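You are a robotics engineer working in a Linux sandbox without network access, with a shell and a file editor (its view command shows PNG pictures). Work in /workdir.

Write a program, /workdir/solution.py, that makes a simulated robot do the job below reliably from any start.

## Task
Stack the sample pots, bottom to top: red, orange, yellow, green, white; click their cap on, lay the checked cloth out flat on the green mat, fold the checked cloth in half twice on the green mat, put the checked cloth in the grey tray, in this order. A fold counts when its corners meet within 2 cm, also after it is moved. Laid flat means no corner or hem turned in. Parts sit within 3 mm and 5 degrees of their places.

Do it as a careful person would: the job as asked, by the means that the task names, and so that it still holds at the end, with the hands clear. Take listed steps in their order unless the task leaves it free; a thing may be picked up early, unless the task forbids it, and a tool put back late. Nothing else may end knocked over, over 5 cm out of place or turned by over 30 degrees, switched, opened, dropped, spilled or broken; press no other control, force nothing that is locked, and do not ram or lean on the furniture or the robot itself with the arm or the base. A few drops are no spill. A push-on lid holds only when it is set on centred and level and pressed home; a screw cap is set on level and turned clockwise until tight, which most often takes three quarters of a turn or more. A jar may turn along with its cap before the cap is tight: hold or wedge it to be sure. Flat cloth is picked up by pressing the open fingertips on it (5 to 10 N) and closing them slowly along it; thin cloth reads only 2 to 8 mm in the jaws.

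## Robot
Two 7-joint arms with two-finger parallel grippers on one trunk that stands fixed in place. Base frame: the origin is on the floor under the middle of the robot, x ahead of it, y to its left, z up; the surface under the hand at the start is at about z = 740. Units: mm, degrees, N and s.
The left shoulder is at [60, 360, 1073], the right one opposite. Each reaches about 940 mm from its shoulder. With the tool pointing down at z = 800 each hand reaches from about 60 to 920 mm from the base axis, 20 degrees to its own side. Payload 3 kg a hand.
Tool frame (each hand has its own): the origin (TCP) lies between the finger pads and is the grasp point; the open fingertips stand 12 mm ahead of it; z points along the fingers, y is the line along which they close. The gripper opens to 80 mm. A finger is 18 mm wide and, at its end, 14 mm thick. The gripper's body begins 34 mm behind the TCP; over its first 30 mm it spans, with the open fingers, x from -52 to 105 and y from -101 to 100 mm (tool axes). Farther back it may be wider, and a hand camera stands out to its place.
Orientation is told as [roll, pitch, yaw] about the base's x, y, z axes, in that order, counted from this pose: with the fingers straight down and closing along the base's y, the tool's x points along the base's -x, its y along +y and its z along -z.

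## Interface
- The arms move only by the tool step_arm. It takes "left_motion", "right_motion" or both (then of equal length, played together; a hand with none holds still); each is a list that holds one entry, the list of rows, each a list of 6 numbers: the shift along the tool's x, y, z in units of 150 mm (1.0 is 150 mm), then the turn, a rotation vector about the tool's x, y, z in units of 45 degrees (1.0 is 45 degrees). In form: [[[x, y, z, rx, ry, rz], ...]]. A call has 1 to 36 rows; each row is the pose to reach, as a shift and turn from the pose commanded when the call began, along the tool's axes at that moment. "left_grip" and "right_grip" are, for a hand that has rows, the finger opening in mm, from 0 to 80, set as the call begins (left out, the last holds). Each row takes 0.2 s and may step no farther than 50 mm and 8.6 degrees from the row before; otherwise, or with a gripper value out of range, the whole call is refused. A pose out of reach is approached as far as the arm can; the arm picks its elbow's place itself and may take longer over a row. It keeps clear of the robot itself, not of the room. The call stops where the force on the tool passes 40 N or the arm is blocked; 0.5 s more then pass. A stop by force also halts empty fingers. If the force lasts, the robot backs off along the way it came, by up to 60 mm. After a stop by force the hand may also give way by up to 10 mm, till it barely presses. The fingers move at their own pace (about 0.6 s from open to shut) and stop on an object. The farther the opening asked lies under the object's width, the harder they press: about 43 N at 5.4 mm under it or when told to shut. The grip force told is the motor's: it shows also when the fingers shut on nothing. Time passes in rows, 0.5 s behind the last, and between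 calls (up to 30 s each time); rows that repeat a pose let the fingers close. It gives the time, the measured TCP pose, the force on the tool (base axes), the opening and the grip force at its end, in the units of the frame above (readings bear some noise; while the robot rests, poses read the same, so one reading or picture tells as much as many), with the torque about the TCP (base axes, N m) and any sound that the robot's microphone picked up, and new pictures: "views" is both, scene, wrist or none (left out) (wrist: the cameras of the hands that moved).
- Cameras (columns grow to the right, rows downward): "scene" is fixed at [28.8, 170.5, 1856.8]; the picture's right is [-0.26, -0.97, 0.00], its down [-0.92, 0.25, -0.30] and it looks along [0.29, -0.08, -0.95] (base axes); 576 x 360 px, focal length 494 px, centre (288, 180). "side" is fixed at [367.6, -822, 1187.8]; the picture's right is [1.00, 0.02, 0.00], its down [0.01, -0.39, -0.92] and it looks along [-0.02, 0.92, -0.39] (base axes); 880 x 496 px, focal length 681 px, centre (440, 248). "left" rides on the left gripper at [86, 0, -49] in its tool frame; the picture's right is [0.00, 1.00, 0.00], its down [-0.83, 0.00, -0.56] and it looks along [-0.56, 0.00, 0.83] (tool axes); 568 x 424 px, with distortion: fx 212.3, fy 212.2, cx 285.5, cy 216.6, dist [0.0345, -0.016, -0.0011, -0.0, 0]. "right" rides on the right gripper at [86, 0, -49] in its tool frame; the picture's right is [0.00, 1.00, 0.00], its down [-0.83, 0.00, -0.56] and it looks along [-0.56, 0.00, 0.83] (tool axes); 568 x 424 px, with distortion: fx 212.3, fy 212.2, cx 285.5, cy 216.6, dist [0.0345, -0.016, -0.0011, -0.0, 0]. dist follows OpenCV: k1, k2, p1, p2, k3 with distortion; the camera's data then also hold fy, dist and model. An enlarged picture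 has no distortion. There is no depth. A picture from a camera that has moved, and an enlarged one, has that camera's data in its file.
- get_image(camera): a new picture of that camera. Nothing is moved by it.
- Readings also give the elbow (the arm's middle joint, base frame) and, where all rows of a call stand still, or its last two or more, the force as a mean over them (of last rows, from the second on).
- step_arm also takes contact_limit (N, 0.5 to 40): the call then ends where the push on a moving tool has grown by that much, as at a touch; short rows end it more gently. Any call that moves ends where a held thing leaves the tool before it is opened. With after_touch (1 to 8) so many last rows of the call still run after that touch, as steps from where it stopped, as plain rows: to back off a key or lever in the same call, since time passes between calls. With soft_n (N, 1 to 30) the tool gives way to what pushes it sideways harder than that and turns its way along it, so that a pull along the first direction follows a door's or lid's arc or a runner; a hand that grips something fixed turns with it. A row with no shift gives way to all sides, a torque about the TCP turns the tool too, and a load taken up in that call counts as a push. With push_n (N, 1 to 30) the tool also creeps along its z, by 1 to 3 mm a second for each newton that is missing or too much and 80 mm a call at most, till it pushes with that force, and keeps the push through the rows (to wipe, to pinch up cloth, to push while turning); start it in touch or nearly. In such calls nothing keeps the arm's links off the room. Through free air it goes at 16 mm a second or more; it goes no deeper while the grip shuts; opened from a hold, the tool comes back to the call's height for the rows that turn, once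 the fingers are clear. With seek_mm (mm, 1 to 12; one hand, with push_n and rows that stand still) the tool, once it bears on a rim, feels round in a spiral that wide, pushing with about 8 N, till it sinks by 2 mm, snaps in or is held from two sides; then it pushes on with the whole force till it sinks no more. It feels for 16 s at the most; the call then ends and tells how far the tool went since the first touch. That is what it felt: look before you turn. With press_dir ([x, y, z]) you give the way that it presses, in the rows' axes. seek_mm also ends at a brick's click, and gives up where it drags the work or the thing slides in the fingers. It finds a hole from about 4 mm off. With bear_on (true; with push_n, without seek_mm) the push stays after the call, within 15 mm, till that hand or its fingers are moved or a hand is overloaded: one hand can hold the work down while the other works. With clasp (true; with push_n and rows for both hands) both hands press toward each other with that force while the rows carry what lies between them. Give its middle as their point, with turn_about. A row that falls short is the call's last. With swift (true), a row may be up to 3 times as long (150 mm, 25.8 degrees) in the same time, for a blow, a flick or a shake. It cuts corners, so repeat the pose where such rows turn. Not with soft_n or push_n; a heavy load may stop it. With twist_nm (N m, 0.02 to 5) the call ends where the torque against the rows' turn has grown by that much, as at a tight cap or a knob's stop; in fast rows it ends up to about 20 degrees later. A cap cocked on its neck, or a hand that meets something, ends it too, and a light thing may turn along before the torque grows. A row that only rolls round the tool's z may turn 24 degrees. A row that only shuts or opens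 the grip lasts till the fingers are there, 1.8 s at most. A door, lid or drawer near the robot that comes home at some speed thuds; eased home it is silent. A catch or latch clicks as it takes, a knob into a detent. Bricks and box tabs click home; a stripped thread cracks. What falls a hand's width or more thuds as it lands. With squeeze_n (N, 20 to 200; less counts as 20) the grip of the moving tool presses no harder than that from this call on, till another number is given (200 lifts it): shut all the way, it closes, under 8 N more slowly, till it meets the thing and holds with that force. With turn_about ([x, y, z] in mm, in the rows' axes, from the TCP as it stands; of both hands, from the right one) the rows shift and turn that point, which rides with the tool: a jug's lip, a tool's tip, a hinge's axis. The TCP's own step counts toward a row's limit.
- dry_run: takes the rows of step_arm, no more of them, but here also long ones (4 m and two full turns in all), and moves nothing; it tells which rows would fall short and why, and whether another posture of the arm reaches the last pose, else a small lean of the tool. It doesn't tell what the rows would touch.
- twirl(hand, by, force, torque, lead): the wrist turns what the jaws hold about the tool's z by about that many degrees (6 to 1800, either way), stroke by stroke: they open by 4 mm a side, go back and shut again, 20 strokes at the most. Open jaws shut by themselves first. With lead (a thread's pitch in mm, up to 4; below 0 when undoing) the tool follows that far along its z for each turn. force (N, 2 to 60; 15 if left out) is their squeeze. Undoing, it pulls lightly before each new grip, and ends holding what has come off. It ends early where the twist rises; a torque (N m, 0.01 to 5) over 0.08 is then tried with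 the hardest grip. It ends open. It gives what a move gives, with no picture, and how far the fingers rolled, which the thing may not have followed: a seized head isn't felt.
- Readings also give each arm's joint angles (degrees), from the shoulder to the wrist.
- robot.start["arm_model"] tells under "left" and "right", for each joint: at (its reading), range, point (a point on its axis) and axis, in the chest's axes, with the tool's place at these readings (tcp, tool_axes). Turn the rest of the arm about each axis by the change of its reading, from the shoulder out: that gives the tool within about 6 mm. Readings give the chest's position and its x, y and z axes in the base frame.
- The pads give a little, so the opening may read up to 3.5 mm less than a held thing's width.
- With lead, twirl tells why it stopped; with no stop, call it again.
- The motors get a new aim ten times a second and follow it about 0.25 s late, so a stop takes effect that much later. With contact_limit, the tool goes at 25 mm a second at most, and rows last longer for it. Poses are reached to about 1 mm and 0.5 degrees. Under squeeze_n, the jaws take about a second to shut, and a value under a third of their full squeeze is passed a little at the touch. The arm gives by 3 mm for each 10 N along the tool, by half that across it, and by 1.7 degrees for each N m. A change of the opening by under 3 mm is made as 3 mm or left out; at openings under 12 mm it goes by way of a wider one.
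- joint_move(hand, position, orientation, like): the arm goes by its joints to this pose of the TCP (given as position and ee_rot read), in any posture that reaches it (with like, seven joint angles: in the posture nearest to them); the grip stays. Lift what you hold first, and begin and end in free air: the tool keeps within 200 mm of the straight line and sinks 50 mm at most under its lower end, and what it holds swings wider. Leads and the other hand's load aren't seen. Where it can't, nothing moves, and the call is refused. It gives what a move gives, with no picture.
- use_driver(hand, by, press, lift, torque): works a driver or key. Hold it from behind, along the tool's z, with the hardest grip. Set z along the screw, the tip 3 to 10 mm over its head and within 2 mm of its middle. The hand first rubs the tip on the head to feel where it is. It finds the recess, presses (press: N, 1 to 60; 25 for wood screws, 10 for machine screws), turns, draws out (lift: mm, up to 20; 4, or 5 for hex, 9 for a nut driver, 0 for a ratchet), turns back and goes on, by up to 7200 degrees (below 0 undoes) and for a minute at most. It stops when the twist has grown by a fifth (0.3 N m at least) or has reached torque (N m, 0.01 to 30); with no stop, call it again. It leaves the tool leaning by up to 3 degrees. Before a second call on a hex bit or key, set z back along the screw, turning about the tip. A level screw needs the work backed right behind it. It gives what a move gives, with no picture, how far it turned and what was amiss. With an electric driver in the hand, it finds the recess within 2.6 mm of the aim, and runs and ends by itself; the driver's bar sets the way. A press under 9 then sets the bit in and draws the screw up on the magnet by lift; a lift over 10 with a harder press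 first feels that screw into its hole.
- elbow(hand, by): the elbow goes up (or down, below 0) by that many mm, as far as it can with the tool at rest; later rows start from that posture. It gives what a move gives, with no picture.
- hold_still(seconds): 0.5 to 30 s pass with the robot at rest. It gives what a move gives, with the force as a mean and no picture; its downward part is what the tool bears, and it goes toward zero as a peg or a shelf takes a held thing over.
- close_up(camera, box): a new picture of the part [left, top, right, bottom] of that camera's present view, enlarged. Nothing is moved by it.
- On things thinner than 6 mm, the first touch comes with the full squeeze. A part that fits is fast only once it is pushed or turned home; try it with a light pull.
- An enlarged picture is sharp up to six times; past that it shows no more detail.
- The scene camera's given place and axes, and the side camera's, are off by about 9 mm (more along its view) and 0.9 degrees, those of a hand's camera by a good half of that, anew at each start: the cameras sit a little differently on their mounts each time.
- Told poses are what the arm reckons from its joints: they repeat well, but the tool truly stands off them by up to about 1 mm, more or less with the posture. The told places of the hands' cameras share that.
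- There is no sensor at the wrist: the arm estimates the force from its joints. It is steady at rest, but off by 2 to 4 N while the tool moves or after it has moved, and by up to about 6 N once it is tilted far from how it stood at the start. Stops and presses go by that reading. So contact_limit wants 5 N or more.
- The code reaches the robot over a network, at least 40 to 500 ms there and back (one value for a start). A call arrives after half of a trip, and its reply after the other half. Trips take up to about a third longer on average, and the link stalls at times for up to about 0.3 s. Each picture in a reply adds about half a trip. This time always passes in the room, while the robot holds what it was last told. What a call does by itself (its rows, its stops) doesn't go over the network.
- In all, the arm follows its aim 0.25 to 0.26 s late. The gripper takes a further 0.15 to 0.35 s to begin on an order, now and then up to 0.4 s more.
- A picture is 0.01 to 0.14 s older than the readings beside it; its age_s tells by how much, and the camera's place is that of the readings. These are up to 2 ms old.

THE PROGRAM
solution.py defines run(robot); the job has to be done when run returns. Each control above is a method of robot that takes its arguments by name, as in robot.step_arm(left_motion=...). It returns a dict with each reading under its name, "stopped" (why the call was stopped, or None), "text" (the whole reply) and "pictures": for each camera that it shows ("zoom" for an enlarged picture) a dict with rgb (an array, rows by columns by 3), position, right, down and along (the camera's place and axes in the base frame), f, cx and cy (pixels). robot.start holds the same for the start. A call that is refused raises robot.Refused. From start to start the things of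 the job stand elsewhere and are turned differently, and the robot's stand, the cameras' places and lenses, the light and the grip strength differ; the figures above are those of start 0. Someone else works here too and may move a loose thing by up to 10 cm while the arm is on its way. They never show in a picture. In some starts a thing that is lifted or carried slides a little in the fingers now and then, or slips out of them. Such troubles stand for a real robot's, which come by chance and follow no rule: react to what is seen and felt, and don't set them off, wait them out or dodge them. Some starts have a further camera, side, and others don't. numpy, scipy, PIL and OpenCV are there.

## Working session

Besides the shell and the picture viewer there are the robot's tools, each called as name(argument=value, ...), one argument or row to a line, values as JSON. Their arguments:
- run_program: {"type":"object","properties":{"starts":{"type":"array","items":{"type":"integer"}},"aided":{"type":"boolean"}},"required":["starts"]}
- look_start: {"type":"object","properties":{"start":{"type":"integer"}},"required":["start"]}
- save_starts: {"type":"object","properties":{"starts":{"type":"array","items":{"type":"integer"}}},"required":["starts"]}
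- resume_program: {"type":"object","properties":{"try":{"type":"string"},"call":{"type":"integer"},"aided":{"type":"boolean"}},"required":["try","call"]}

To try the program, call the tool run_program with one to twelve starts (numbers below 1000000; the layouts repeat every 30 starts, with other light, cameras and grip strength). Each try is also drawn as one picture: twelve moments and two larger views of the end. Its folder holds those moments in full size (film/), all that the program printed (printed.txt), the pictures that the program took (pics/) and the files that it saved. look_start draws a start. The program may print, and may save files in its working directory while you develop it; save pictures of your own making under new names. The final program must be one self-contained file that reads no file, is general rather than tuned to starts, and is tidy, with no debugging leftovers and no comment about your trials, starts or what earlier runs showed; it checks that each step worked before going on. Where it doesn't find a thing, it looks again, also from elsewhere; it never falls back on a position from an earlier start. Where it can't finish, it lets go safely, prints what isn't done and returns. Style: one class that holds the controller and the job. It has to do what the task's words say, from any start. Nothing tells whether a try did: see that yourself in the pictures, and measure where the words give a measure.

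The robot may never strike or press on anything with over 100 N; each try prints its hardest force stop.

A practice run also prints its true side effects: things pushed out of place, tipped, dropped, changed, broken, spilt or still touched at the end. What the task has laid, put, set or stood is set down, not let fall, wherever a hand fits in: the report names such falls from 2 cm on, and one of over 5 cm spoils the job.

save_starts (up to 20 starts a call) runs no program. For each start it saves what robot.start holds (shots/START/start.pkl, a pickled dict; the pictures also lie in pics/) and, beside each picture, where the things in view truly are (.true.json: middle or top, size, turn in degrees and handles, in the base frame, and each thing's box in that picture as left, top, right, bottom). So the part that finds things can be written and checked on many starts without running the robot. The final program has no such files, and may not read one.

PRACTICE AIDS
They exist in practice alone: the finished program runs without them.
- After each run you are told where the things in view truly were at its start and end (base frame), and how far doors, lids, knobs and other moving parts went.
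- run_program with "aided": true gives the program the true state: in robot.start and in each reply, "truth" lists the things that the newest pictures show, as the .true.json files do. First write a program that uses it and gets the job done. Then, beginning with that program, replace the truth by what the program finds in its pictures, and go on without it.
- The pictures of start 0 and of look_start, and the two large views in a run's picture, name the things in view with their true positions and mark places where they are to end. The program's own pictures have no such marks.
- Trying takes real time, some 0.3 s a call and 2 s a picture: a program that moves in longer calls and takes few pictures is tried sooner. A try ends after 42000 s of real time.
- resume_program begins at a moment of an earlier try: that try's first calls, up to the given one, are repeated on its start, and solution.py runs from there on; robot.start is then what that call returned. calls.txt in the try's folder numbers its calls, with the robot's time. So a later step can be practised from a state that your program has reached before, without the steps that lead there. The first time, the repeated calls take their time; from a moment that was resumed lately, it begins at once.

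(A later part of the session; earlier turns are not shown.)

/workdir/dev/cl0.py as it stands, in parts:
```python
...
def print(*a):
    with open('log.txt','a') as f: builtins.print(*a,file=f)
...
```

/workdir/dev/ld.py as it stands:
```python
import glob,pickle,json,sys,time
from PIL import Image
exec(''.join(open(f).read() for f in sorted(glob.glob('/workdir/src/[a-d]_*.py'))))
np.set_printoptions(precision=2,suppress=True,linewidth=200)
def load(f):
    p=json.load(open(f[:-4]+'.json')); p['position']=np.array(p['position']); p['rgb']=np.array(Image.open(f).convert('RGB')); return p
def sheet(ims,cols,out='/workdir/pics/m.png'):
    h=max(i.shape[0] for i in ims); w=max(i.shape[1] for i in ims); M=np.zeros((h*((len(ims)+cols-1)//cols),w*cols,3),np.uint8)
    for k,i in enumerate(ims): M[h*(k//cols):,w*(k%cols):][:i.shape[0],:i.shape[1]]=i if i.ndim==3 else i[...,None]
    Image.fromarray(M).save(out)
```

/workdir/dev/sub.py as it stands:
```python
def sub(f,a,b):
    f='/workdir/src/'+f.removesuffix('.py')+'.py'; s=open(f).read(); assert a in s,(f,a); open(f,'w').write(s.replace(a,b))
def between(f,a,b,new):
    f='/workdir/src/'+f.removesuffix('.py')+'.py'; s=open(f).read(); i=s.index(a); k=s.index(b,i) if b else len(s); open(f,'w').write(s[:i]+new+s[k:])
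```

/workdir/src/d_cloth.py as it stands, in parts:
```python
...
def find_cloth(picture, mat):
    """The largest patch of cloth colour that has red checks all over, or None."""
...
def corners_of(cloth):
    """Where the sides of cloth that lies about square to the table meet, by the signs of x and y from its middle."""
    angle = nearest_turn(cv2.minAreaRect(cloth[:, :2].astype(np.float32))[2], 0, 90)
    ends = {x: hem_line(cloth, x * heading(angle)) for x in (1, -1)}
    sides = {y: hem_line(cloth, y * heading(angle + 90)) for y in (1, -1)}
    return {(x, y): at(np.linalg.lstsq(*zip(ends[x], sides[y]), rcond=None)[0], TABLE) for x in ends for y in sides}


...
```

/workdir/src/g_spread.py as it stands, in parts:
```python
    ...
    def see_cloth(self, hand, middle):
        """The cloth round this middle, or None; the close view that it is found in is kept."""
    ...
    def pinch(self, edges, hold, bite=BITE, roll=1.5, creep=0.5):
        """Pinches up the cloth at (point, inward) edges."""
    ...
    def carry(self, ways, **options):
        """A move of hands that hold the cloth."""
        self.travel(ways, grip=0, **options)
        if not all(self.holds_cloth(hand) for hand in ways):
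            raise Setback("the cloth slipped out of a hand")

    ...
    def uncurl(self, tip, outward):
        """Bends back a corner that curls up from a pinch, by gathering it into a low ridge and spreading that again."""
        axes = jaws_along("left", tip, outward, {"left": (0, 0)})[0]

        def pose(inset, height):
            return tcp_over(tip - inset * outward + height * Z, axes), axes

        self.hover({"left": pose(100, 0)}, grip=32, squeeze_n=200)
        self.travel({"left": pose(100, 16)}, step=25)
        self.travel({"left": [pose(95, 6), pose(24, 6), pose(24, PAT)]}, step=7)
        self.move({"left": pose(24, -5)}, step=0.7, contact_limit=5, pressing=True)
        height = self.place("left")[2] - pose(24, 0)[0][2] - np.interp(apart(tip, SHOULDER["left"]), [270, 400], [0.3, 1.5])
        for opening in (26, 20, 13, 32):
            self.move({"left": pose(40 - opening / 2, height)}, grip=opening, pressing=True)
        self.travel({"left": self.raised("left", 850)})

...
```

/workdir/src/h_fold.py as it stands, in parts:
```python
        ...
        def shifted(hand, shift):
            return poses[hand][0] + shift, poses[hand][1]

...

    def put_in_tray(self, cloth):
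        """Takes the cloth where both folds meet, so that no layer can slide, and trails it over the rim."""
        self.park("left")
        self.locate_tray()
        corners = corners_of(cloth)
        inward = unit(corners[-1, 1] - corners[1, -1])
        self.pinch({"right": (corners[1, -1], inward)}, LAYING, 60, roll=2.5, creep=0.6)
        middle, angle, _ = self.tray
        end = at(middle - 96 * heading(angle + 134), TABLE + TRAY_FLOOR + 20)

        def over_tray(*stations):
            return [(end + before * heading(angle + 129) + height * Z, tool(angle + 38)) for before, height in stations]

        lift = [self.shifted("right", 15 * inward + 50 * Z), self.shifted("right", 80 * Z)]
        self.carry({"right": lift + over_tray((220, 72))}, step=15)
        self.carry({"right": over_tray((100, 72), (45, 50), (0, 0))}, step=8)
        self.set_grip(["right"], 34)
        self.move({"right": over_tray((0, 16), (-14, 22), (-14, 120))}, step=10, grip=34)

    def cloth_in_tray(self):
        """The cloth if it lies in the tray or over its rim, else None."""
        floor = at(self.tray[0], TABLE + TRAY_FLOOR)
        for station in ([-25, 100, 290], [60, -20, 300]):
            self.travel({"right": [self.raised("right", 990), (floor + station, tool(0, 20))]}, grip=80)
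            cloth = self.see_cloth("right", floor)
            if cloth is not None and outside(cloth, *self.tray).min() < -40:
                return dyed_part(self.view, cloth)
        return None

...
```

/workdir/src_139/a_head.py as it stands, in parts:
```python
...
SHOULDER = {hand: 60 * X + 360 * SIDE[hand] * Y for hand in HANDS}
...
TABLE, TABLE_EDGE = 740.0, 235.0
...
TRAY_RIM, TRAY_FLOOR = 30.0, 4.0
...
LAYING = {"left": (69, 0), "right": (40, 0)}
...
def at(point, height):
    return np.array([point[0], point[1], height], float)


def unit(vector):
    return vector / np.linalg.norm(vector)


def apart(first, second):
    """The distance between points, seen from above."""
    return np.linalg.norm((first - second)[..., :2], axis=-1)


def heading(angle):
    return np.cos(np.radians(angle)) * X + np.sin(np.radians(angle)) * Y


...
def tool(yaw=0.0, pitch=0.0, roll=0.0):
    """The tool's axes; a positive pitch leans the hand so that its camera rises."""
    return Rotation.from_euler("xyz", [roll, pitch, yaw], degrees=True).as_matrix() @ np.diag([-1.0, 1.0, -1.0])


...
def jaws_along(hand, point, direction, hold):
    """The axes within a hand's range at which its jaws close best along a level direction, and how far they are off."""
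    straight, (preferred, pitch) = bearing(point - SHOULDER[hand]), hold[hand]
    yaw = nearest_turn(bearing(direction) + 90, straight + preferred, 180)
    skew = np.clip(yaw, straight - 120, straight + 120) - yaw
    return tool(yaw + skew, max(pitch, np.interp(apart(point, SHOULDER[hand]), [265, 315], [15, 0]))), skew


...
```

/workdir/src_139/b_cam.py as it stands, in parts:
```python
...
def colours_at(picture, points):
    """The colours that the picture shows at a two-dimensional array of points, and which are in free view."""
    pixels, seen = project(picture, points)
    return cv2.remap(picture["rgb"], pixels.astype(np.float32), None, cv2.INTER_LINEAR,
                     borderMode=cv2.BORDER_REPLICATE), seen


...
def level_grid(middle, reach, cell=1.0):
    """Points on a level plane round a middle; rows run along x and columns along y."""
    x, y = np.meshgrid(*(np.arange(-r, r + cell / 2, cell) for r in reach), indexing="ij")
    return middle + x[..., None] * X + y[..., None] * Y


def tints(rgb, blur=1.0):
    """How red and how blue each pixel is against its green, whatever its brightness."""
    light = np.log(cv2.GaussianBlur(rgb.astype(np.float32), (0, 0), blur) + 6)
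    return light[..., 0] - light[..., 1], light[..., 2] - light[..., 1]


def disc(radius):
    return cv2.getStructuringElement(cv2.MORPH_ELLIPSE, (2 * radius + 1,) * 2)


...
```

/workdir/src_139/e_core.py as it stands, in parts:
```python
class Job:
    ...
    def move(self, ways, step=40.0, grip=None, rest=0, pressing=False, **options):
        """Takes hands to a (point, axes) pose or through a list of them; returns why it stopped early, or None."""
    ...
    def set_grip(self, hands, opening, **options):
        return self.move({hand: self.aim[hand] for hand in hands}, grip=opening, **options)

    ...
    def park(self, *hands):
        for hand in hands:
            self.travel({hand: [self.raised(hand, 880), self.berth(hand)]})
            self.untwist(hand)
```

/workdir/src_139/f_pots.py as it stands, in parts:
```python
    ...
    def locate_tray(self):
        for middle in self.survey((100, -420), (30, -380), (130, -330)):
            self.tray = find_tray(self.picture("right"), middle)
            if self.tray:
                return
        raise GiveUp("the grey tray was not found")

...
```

View /workdir/pics/m.png

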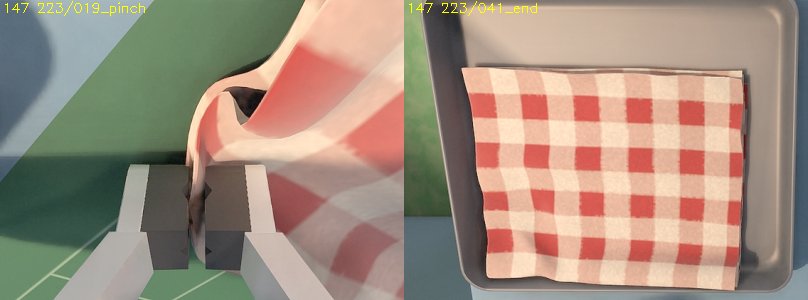

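```bash
cd /workdir; python3 - <<'EOF'
exec(open('dev/sub.py').read())
between('h_fold','    def put_in_tray','    def cloth_in_tray','''    def put_in_tray(self, cloth):
        """Takes the cloth where both folds meet, so that no layer can slide, and trails it over the rim."""
        self.park("left")
        self.locate_tray()
        corners = corners_of(cloth)
        inward = unit(corners[-1, 1] - corners[1, -1])
        self.pinch({"right": (corners[1, -1], inward)}, LAYING, 34, roll=2.5)
        middle, angle, _ = self.tray
        end = at(middle - 96 * heading(angle + 127), TABLE + TRAY_FLOOR + 20)

        def over_tray(*stations):
            return [(end + before * heading(angle + 136) + height * Z, tool(angle + 45)) for before, height in stations]

        lift = [self.shifted("right", 15 * inward + 50 * Z), self.shifted("right", 80 * Z)]
        self.carry({"right": lift + over_tray((225, 72))}, step=15)
        self.carry({"right": over_tray((120, 72), (65, 55), (25, 36), (-16, 26), (0, 0))}, step=8)
        self.set_grip(["right"], 34)
        self.move({"right": over_tray((0, 24), (-20, 28), (-20, 120))}, step=10, grip=34)

''')
sub('a_head','[265, 315], [15, 0]','[250, 350], [28, 0]')
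sub('g_spread','np.interp(apart(tip, SHOULDER["left"]), [270, 400], [0.3, 1.5])','np.interp(apart(tip, SHOULDER["left"]), [270, 400], [1, 1.5])')
EOF
for r in 222 224; do grep -E "^(cloth|DO (lay|tips|fold|fl))" runs/145_start$r/log.txt | awk '/DO lay/{f=1} f' | cut -c1-140 | sed 's/ top.*//' | head -26; done; cat dev/pv.py
```

```text
DO lay
cloth 1.013 [419 407 353 359] 0.996 [12, 3, 3] [[661, 70, 746], [309, 69, 753], [293, 467, 742], [635, 467, 756]] 0.99
cloth 1.02 [418 413 355 358] 0.996 [12, 6, 3] [[657, 68, 746], [302, 64, 744], [292, 469, 741], [636, 464, 756]] 0.99
cloth 1.026 [418 417 356 357] 0.996 [15, 5, 3] [[666, 79, 746], [310, 74, 744], [302, 484, 741], [649, 475, 750]] 1.0
cloth 1.026 [418 416 357 357] 0.997 [15, 5, 3] [[682, 101, 746], [327, 101, 744], [325, 510, 741], [671, 497, 749]] 1.0
DO lay
cloth 1.026 [416 416 360 357] 0.995 [12, 5, 3] [[301, 67, 743], [652, 82, 750], [639, 489, 747], [292, 465, 749]] 1.0
cloth 1.025 [416 417 359 356] 0.996 [17, 5, 4] [[297, 71, 741], [648, 87, 750], [635, 493, 747], [292, 467, 743]] 1.0
cloth 1.028 [417 417 360 356] 0.996 [12, 5, 4] [[297, 71, 741], [648, 87, 750], [635, 493, 747], [288, 471, 744]] 1.0
cloth 1.026 [417 417 359 356] 0.997 [12, 6, 4] [[297, 71, 741], [648, 87, 750], [635, 493, 747], [288, 472, 742]] 1.0
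DO lay
cloth 1.016 [420 409 357 356] 0.994 [13, 7, 4] [[658, 70, 741], [306, 67, 746], [296, 471, 746], [639, 468, 754]] 0.99
cloth 1.021 [419 414 357 356] 0.995 [12, 7, 6] [[653, 68, 741], [301, 65, 744], [291, 472, 741], [636, 465, 754]] 0.99
cloth 1.024 [419 416 358 356] 0.993 [18, 6, 5] [[656, 71, 741], [303, 66, 744], [295, 476, 741], [639, 468, 747]] 1.0
cloth 1.025 [420 414 358 357] 0.993 [19, 6, 5] [[661, 77, 741], [308, 73, 744], [299, 481, 741], [643, 474, 747]] 0.99
DO lay
cloth 1.003 [418 407 361 347] 0.994 [14, 7, 4] [[292, 60, 751], [634, 69, 749], [638, 478, 747], [293, 456, 750]] 0.98
cloth 1.018 [418 414 356 354] 0.997 [17, 5, 2] [[281, 64, 746], [632, 68, 749], [636, 476, 746], [293, 458, 743]] 1.0
cloth 1.021 [417 415 357 353] 0.999 [11, 5, 2] [[281, 64, 746], [632, 68, 749], [636, 476, 746], [287, 464, 744]] 1.0
cloth 1.022 [418 415 358 353] 0.998 [11, 5, 2] [[281, 64, 746], [632, 68, 749], [636, 476, 746], [287, 464, 743]] 1.0
DO fold_first
cloth 0.517 [210 207 359 359] 0.996 [4, 3, 3] [[284, 288, 741], [610, 424, 745], [610, 427, 751], [294, 281, 745]] 0.51
DO fold_second
DO lay
cloth 1.038 [440 416 360 358] 0.979 [14, 12, 12] [[301, 67, 742], [644, 95, 752], [632, 496, 741], [286, 472, 746]] 0.99
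cloth 1.036 [434 417 358 358] 0.982 [20, 14, 7] [[298, 67, 741], [642, 96, 752], [628, 497, 741], [288, 466, 747]] 1.0
cloth 1.04 [442 416 360 359] 0.976 [17, 17, 12] [[298, 67, 741], [647, 91, 751], [628, 497, 741], [284, 470, 744]] 1.0
DO lay
cloth 1.038 [451 406 357 363] 0.973 [22, 15, 14] [[652, 68, 742], [304, 71, 750], [299, 469, 747], [638, 471, 749]] 0.99
cloth 1.046 [448 415 358 362] 0.974 [20, 14, 13] [[651, 72, 742], [308, 72, 750], [292, 470, 748], [632, 473, 749]] 1.0
DO lay
cloth 1.045 [446 410 358 363] 0.978 [26, 12, 11] [[309, 68, 741], [650, 83, 747], [642, 489, 741], [300, 464, 755]] 1.0
cloth 1.045 [441 415 357 362] 0.981 [13, 13, 11] [[307, 66, 741], [649, 84, 747], [639, 487, 741], [297, 466, 753]] 1.0
DO fling_by_corners
cloth 0.391 [191 337 570 181] 0.57 [113, 72, 38] [[391, 120, 741], [510, 229, 749], [728, 495, 789], [534, 293, 762]] 0.42
cloth 0.595 [142 606 344 375] 0.64 [72, 28, 26] [[347, 45, 761], [569, 208, 749], [357, 537, 754], [606, 315, 741]] 0.55
DO fling_by_corners
cloth 0.939 [440 432 307 359] 0.936 [25, 22, 21] [[348, 90, 762], [632, 67, 747], [648, 478, 741], [367, 468, 742]] 0.88
DO tips
cloth 1.045 [450 410 357 364] 0.976 [25, 19, 14] [[657, 75, 748], [309, 66, 751], [296, 469, 750], [637, 468, 741]] 0.99
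cloth 1.05 [450 414 356 365] 0.975 [26, 18, 12] [[652, 73, 748], [310, 69, 751], [289, 471, 747], [632, 466, 741]] 0.99
DO lay
cloth 1.039 [445 411 359 362] 0.975 [23, 16, 11] [[304, 62, 747], [646, 86, 748], [632, 491, 741], [296, 452, 755]] 0.99
cloth 1.047 [443 418 358 362] 0.979 [13, 13, 11] [[299, 58, 741], [642, 86, 747], [628, 489, 741], [288, 457, 757]] 0.99
DO tips
cloth 1.048 [449 409 354 367] 0.979 [19, 18, 13] [[643, 58, 744], [292, 74, 752], [300, 470, 751], [633, 461, 741]] 0.98
exec(open('/workdir/dev/ld.py').read())
# usage: pv.py width cols run_start:n:n  raw pictures taken from call n on (-1: last)
w,cols=int(sys.argv[1]),int(sys.argv[2]); ims=[]
for a in sys.argv[3:]:
  d,*ns=a.split(':'); num=lambda f:int(f.split('/')[-1].split('_')[0])
  fs=sorted(glob.glob('runs/'+d.replace('_','_start')+'/*.pkl'),key=num)
  for n in map(int,ns):
    f=([f for f in fs if num(f)>=n>=0]+fs[-1:])[0]
    im=pickle.load(open(f,'rb'))[0]['rgb']; s=min(w/im.shape[1],.8*w/im.shape[0]); im=cv2.resize(im,None,fx=s,fy=s,interpolation=cv2.INTER_AREA)
    cv2.putText(im,f'{d[4:]}#{num(f)}',(2,12),0,.45,(255,255,0)); ims.append(im)
sheet(ims,cols)
```

```bash
cd /workdir; cat dev/ld.py; cat > dev/ov.py <<'EOF'
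exec(open('/workdir/dev/ld.py').read())
# usage: ov.py cols run_start:n ...  rectified overview with found outline and true corners
ims=[]
for a in sys.argv[2:]:
  d,*ns=a.split(':'); num=lambda f:int(f.split('/')[-1].split('_')[0])
  fs=sorted(glob.glob('runs/'+d.replace('_','_start')+'/*.pkl'),key=num)
  for n in map(int,ns):
    f=[f for f in fs if num(f)<=n][-1]; pic,tr,mat,_=pickle.load(open(f,'rb'))
    g=level_grid(mat+2*Z,(260,310)); rgb=colours_at(pic,g)[0].astype(np.uint8).copy(); c=find_cloth(pic,mat)
    px=lambda p:tuple(int(v) for v in np.unravel_index(apart(g,np.array(p,float)).argmin(),g.shape[:2])[::-1])
    m=(cKDTree(c[:,:2]).query(g[...,:2],distance_upper_bound=1)[0]<.9).astype(np.uint8)
    cv2.drawContours(rgb,cv2.findContours(m,cv2.RETR_LIST,cv2.CHAIN_APPROX_NONE)[0],-1,(0,0,255),1)
    for p in corners_of(c).values(): cv2.circle(rgb,px(p),3,(255,255,0),1)
    cv2.putText(rgb,f'{d[4:]}#{num(f)}',(2,14),0,.5,(255,255,0)); ims.append(rgb)
sheet(ims,int(sys.argv[1]))
EOF
python3 dev/ov.py 2 145_224:368:540 145_222:414:548
```

```text
import glob,pickle,json,sys,time
from PIL import Image
exec(''.join(open(f).read() for f in sorted(glob.glob('/workdir/src/[a-d]_*.py'))))
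np.set_printoptions(precision=2,suppress=True,linewidth=200)
def load(f):
    p=json.load(open(f[:-4]+'.json')); p['position']=np.array(p['position']); p['rgb']=np.array(Image.open(f).convert('RGB')); return p
def sheet(ims,cols,out='/workdir/pics/m.png'):
    h=max(i.shape[0] for i in ims); w=max(i.shape[1] for i in ims); M=np.zeros((h*((len(ims)+cols-1)//cols),w*cols,3),np.uint8)
    for k,i in enumerate(ims): M[h*(k//cols):,w*(k%cols):][:i.shape[0],:i.shape[1]]=i if i.ndim==3 else i[...,None]
    Image.fromarray(M).save(out)
```

View /workdir/pics/m.png

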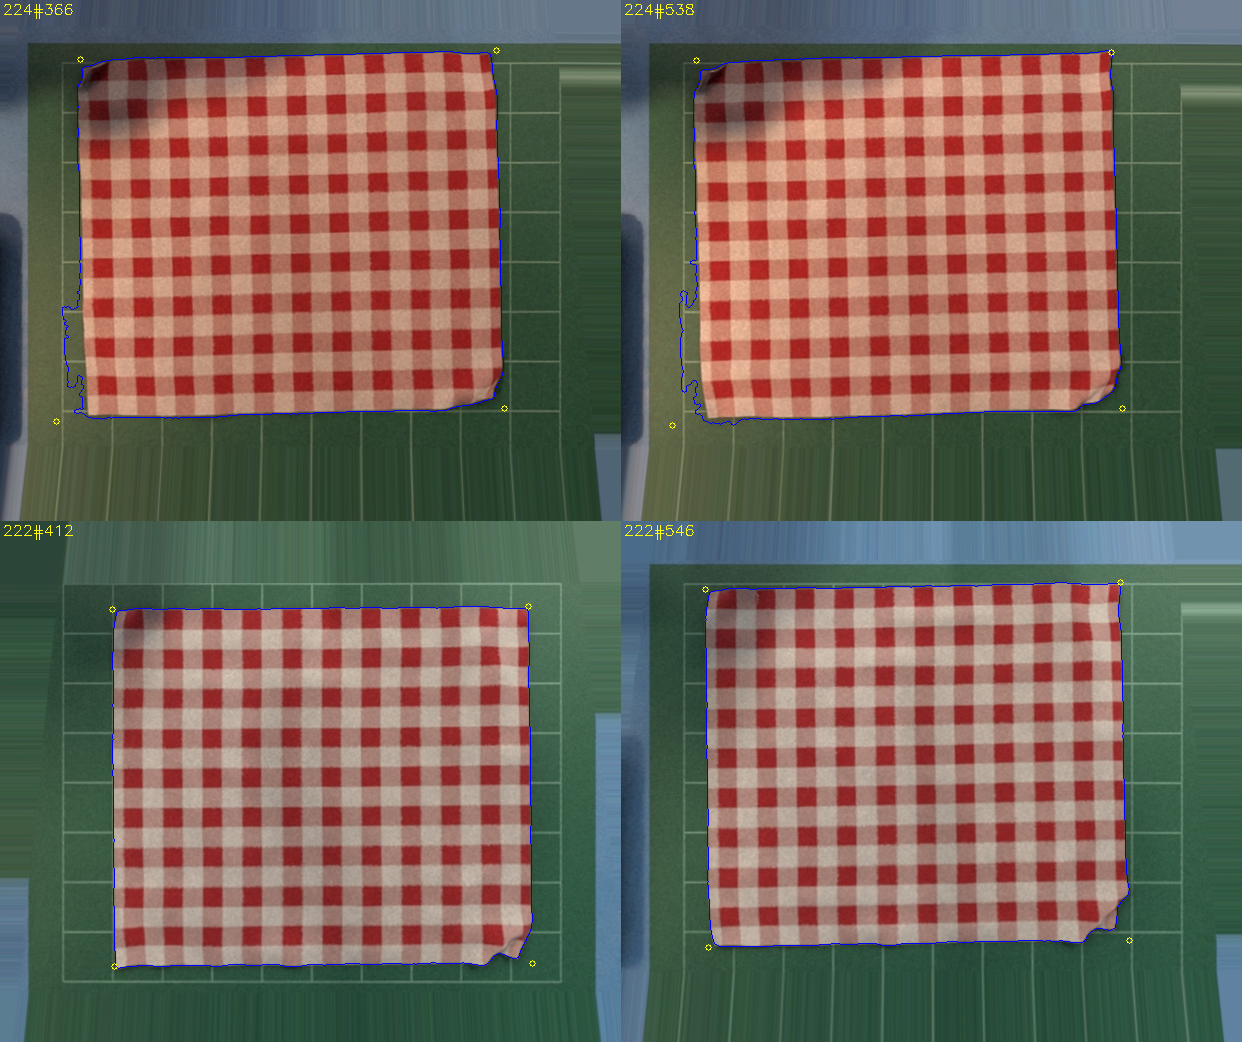

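```bash
cd /workdir; grep -A8 "^def tints" src/b_cam.py; cat > dev/tn.py <<'EOF'
exec(open('/workdir/dev/ld.py').read())
rows=[]
for d in sorted(glob.glob('runs/*')):
    if d[5:8] not in('081','096','113','121','145','064'): continue
    for f in sorted(glob.glob(d+'/*see_cloth.pkl'))[::-1]:
        pic,tr,mat,_=pickle.load(open(f,'rb')); t=tr.get('checked cloth')
        if t and t['lies_open']>.97 and pic['f']>300:
            g=level_grid(mat+2*Z,(215,280)); rgb,seen=colours_at(pic,g); r,b=tints(rgb)
            c=np.array(t['own_corners'],np.float32)[:,:2]
            e=np.roll(c,-1,0)-c; n=np.c_[-e[:,1],e[:,0]]; n/=np.linalg.norm(n,axis=1)[:,None]; n*=np.sign(((c.mean(0)-c)*n).sum(1))[:,None]
            ins=((g[...,None,:2]-c)*n).sum(-1).min(-1)
            I=(ins>12)&seen; O=(ins<-22)&(ins>-60)&seen
            ro=cv2.morphologyEx(r.astype(np.float32),cv2.MORPH_OPEN,disc(2))
            rows.append([int(d[14:]),*np.percentile(r[I],[.3,12,50]),*np.percentile(ro[O],[50,99.5]),np.percentile(b[I],.3),np.percentile(b[I],99.7)]); break
rows=np.array(rows); print(rows[np.argsort(rows[:,2])])
EOF
python3 dev/tn.py
```

```text
def tints(rgb, blur=1.0):
    """How red and how blue each pixel is against its green, whatever its brightness."""
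    light = np.log(cv2.GaussianBlur(rgb.astype(np.float32), (0, 0), blur) + 6)
    return light[..., 0] - light[..., 1], light[..., 2] - light[..., 1]


def disc(radius):
    return cv2.getStructuringElement(cv2.MORPH_ELLIPSE, (2 * radius + 1,) * 2)

[[213.     0.01   0.03   0.21  -0.4   -0.31  -0.11   0.05]
 [130.     0.03   0.05   0.22  -0.37  -0.29  -0.13   0.01]
 [163.     0.02   0.06   0.24  -0.43  -0.19  -0.19  -0.04]
 [188.     0.03   0.06   0.23  -0.49  -0.27  -0.11   0.05]
 [229.     0.04   0.07   0.24  -0.48  -0.3   -0.09   0.06]
 [139.     0.04   0.08   0.25  -0.49  -0.22  -0.14   0.05]
 [222.     0.05   0.08   0.25  -0.41  -0.28  -0.1    0.07]
 [136.     0.05   0.08   0.27  -0.46  -0.25  -0.09   0.1 ]
 [155.     0.05   0.08   0.27  -0.41   0.6   -0.17   0.  ]
 [225.     0.06   0.08   0.27  -0.33  -0.25  -0.14   0.04]
 [227.     0.01   0.08   0.26  -0.36  -0.23  -0.16   0.02]
 [195.     0.07   0.09   0.27  -0.29  -0.23  -0.14   0.03]
 [192.     0.05   0.1    0.28  -0.4   -0.21  -0.18  -0.01]
 [242.     0.     0.1    0.29  -0.47  -0.16  -0.17   0.1 ]
 [125.     0.08   0.1    0.28  -0.38  -0.22  -0.16  -0.02]
 [184.    -0.     0.11   0.28  -0.46  -0.15  -0.15   0.14]
 [135.     0.09   0.11   0.3   -0.3   -0.22  -0.14   0.02]
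 [183.     0.09   0.11   0.3   -0.32  -0.24  -0.15  -0.01]
 [197.     0.08   0.11   0.29  -0.33  -0.25  -0.2   -0.03]
 [215.     0.07   0.11   0.29  -0.38  -0.23  -0.13   0.06]
 [161.     0.08   0.12   0.29  -0.36  -0.17  -0.16   0.  ]
 [241.     0.05   0.12   0.31  -0.43  -0.17  -0.22  -0.01]
 [228.     0.05   0.12   0.3   -0.44  -0.15  -0.16   0.07]
 [157.     0.06   0.12   0.29  -0.44  -0.16  -0.17   0.03]
 [186.     0.05   0.12   0.31  -0.39  -0.18  -0.12   0.1 ]
 [214.     0.     0.13   0.31  -0.43  -0.11  -0.22   0.01]
 [210.     0.04   0.13   0.31  -0.42   0.52  -0.15   0.14]
 [193.     0.09   0.13   0.32  -0.41  -0.15  -0.17   0.02]
 [190.     0.1    0.13   0.31  -0.29  -0.2   -0.2   -0.04]
 [152.     0.07   0.13   0.31  -0.4   -0.15  -0.21  -0.01]
 [159.     0.06   0.13   0.32  -0.45  -0.16  -0.2   -0.02]
 [194.     0.1    0.13   0.32  -0.35  -0.23  -0.17  -0.02]
 [166.     0.07   0.13   0.3   -0.4   -0.15  -0.13   0.08]
 [160.     0.1    0.13   0.31  -0.31  -0.18  -0.18  -0.02]
 [150.     0.06   0.13   0.31  -0.4   -0.13  -0.21   0.04]
 [164.     0.1    0.13   0.32  -0.36   0.32  -0.19   0.  ]
 [223.     0.05   0.14   0.32  -0.41  -0.12  -0.2    0.05]
 [131.     0.07   0.14   0.32  -0.44  -0.12  -0.19   0.05]
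 [196.     0.09   0.14   0.32  -0.4   -0.12  -0.21  -0.04]
 [181.     0.06   0.14   0.33  -0.36   1.27  -0.19   0.08]
 [211.     0.03   0.14   0.33  -0.43  -0.12  -0.21   0.02]
 [180.     0.04   0.14   0.33  -0.42  -0.12  -0.16   0.13]
 [199.     0.07   0.14   0.33  -0.47  -0.1   -0.23   0.02]
 [189.     0.07   0.14   0.33  -0.43  -0.11  -0.18   0.04]
 [226.     0.09   0.14   0.33  -0.41  -0.13  -0.19   0.04]
 [126.     0.11   0.14   0.32  -0.41  -0.12  -0.19  -0.02]
 [217.     0.1    0.15   0.32  -0.41  -0.13  -0.18   0.01]
 [158.     0.09   0.15   0.34  -0.43  -0.11  -0.23  -0.01]
 [240.     0.06   0.15   0.33  -0.39  -0.11  -0.2    0.03]
 [153.     0.11   0.15   0.33  -0.27  -0.18  -0.15   0.05]
 [182.     0.1    0.15   0.33  -0.41  -0.12  -0.21   0.01]
 [134.     0.07   0.15   0.33  -0.37  -0.11  -0.15   0.08]
 [129.     0.12   0.15   0.34  -0.42  -0.1   -0.2    0.  ]
 [167.     0.13   0.16   0.34  -0.32  -0.16  -0.21  -0.05]
 [156.     0.11   0.16   0.34  -0.4   -0.12  -0.19  -0.02]
 [133.     0.12   0.16   0.35  -0.33  -0.16  -0.21  -0.06]
 [218.     0.1    0.16   0.35  -0.43  -0.09  -0.19   0.02]
 [151.     0.09   0.17   0.35  -0.37  -0.09  -0.23   0.  ]
 [185.     0.1    0.18   0.35  -0.38  -0.09  -0.21   0.04]
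 [221.     0.14   0.19   0.37  -0.36  -0.08  -0.23  -0.02]
 [224.     0.17   0.24   0.42  -0.26  -0.02  -0.21   0.02]]
```

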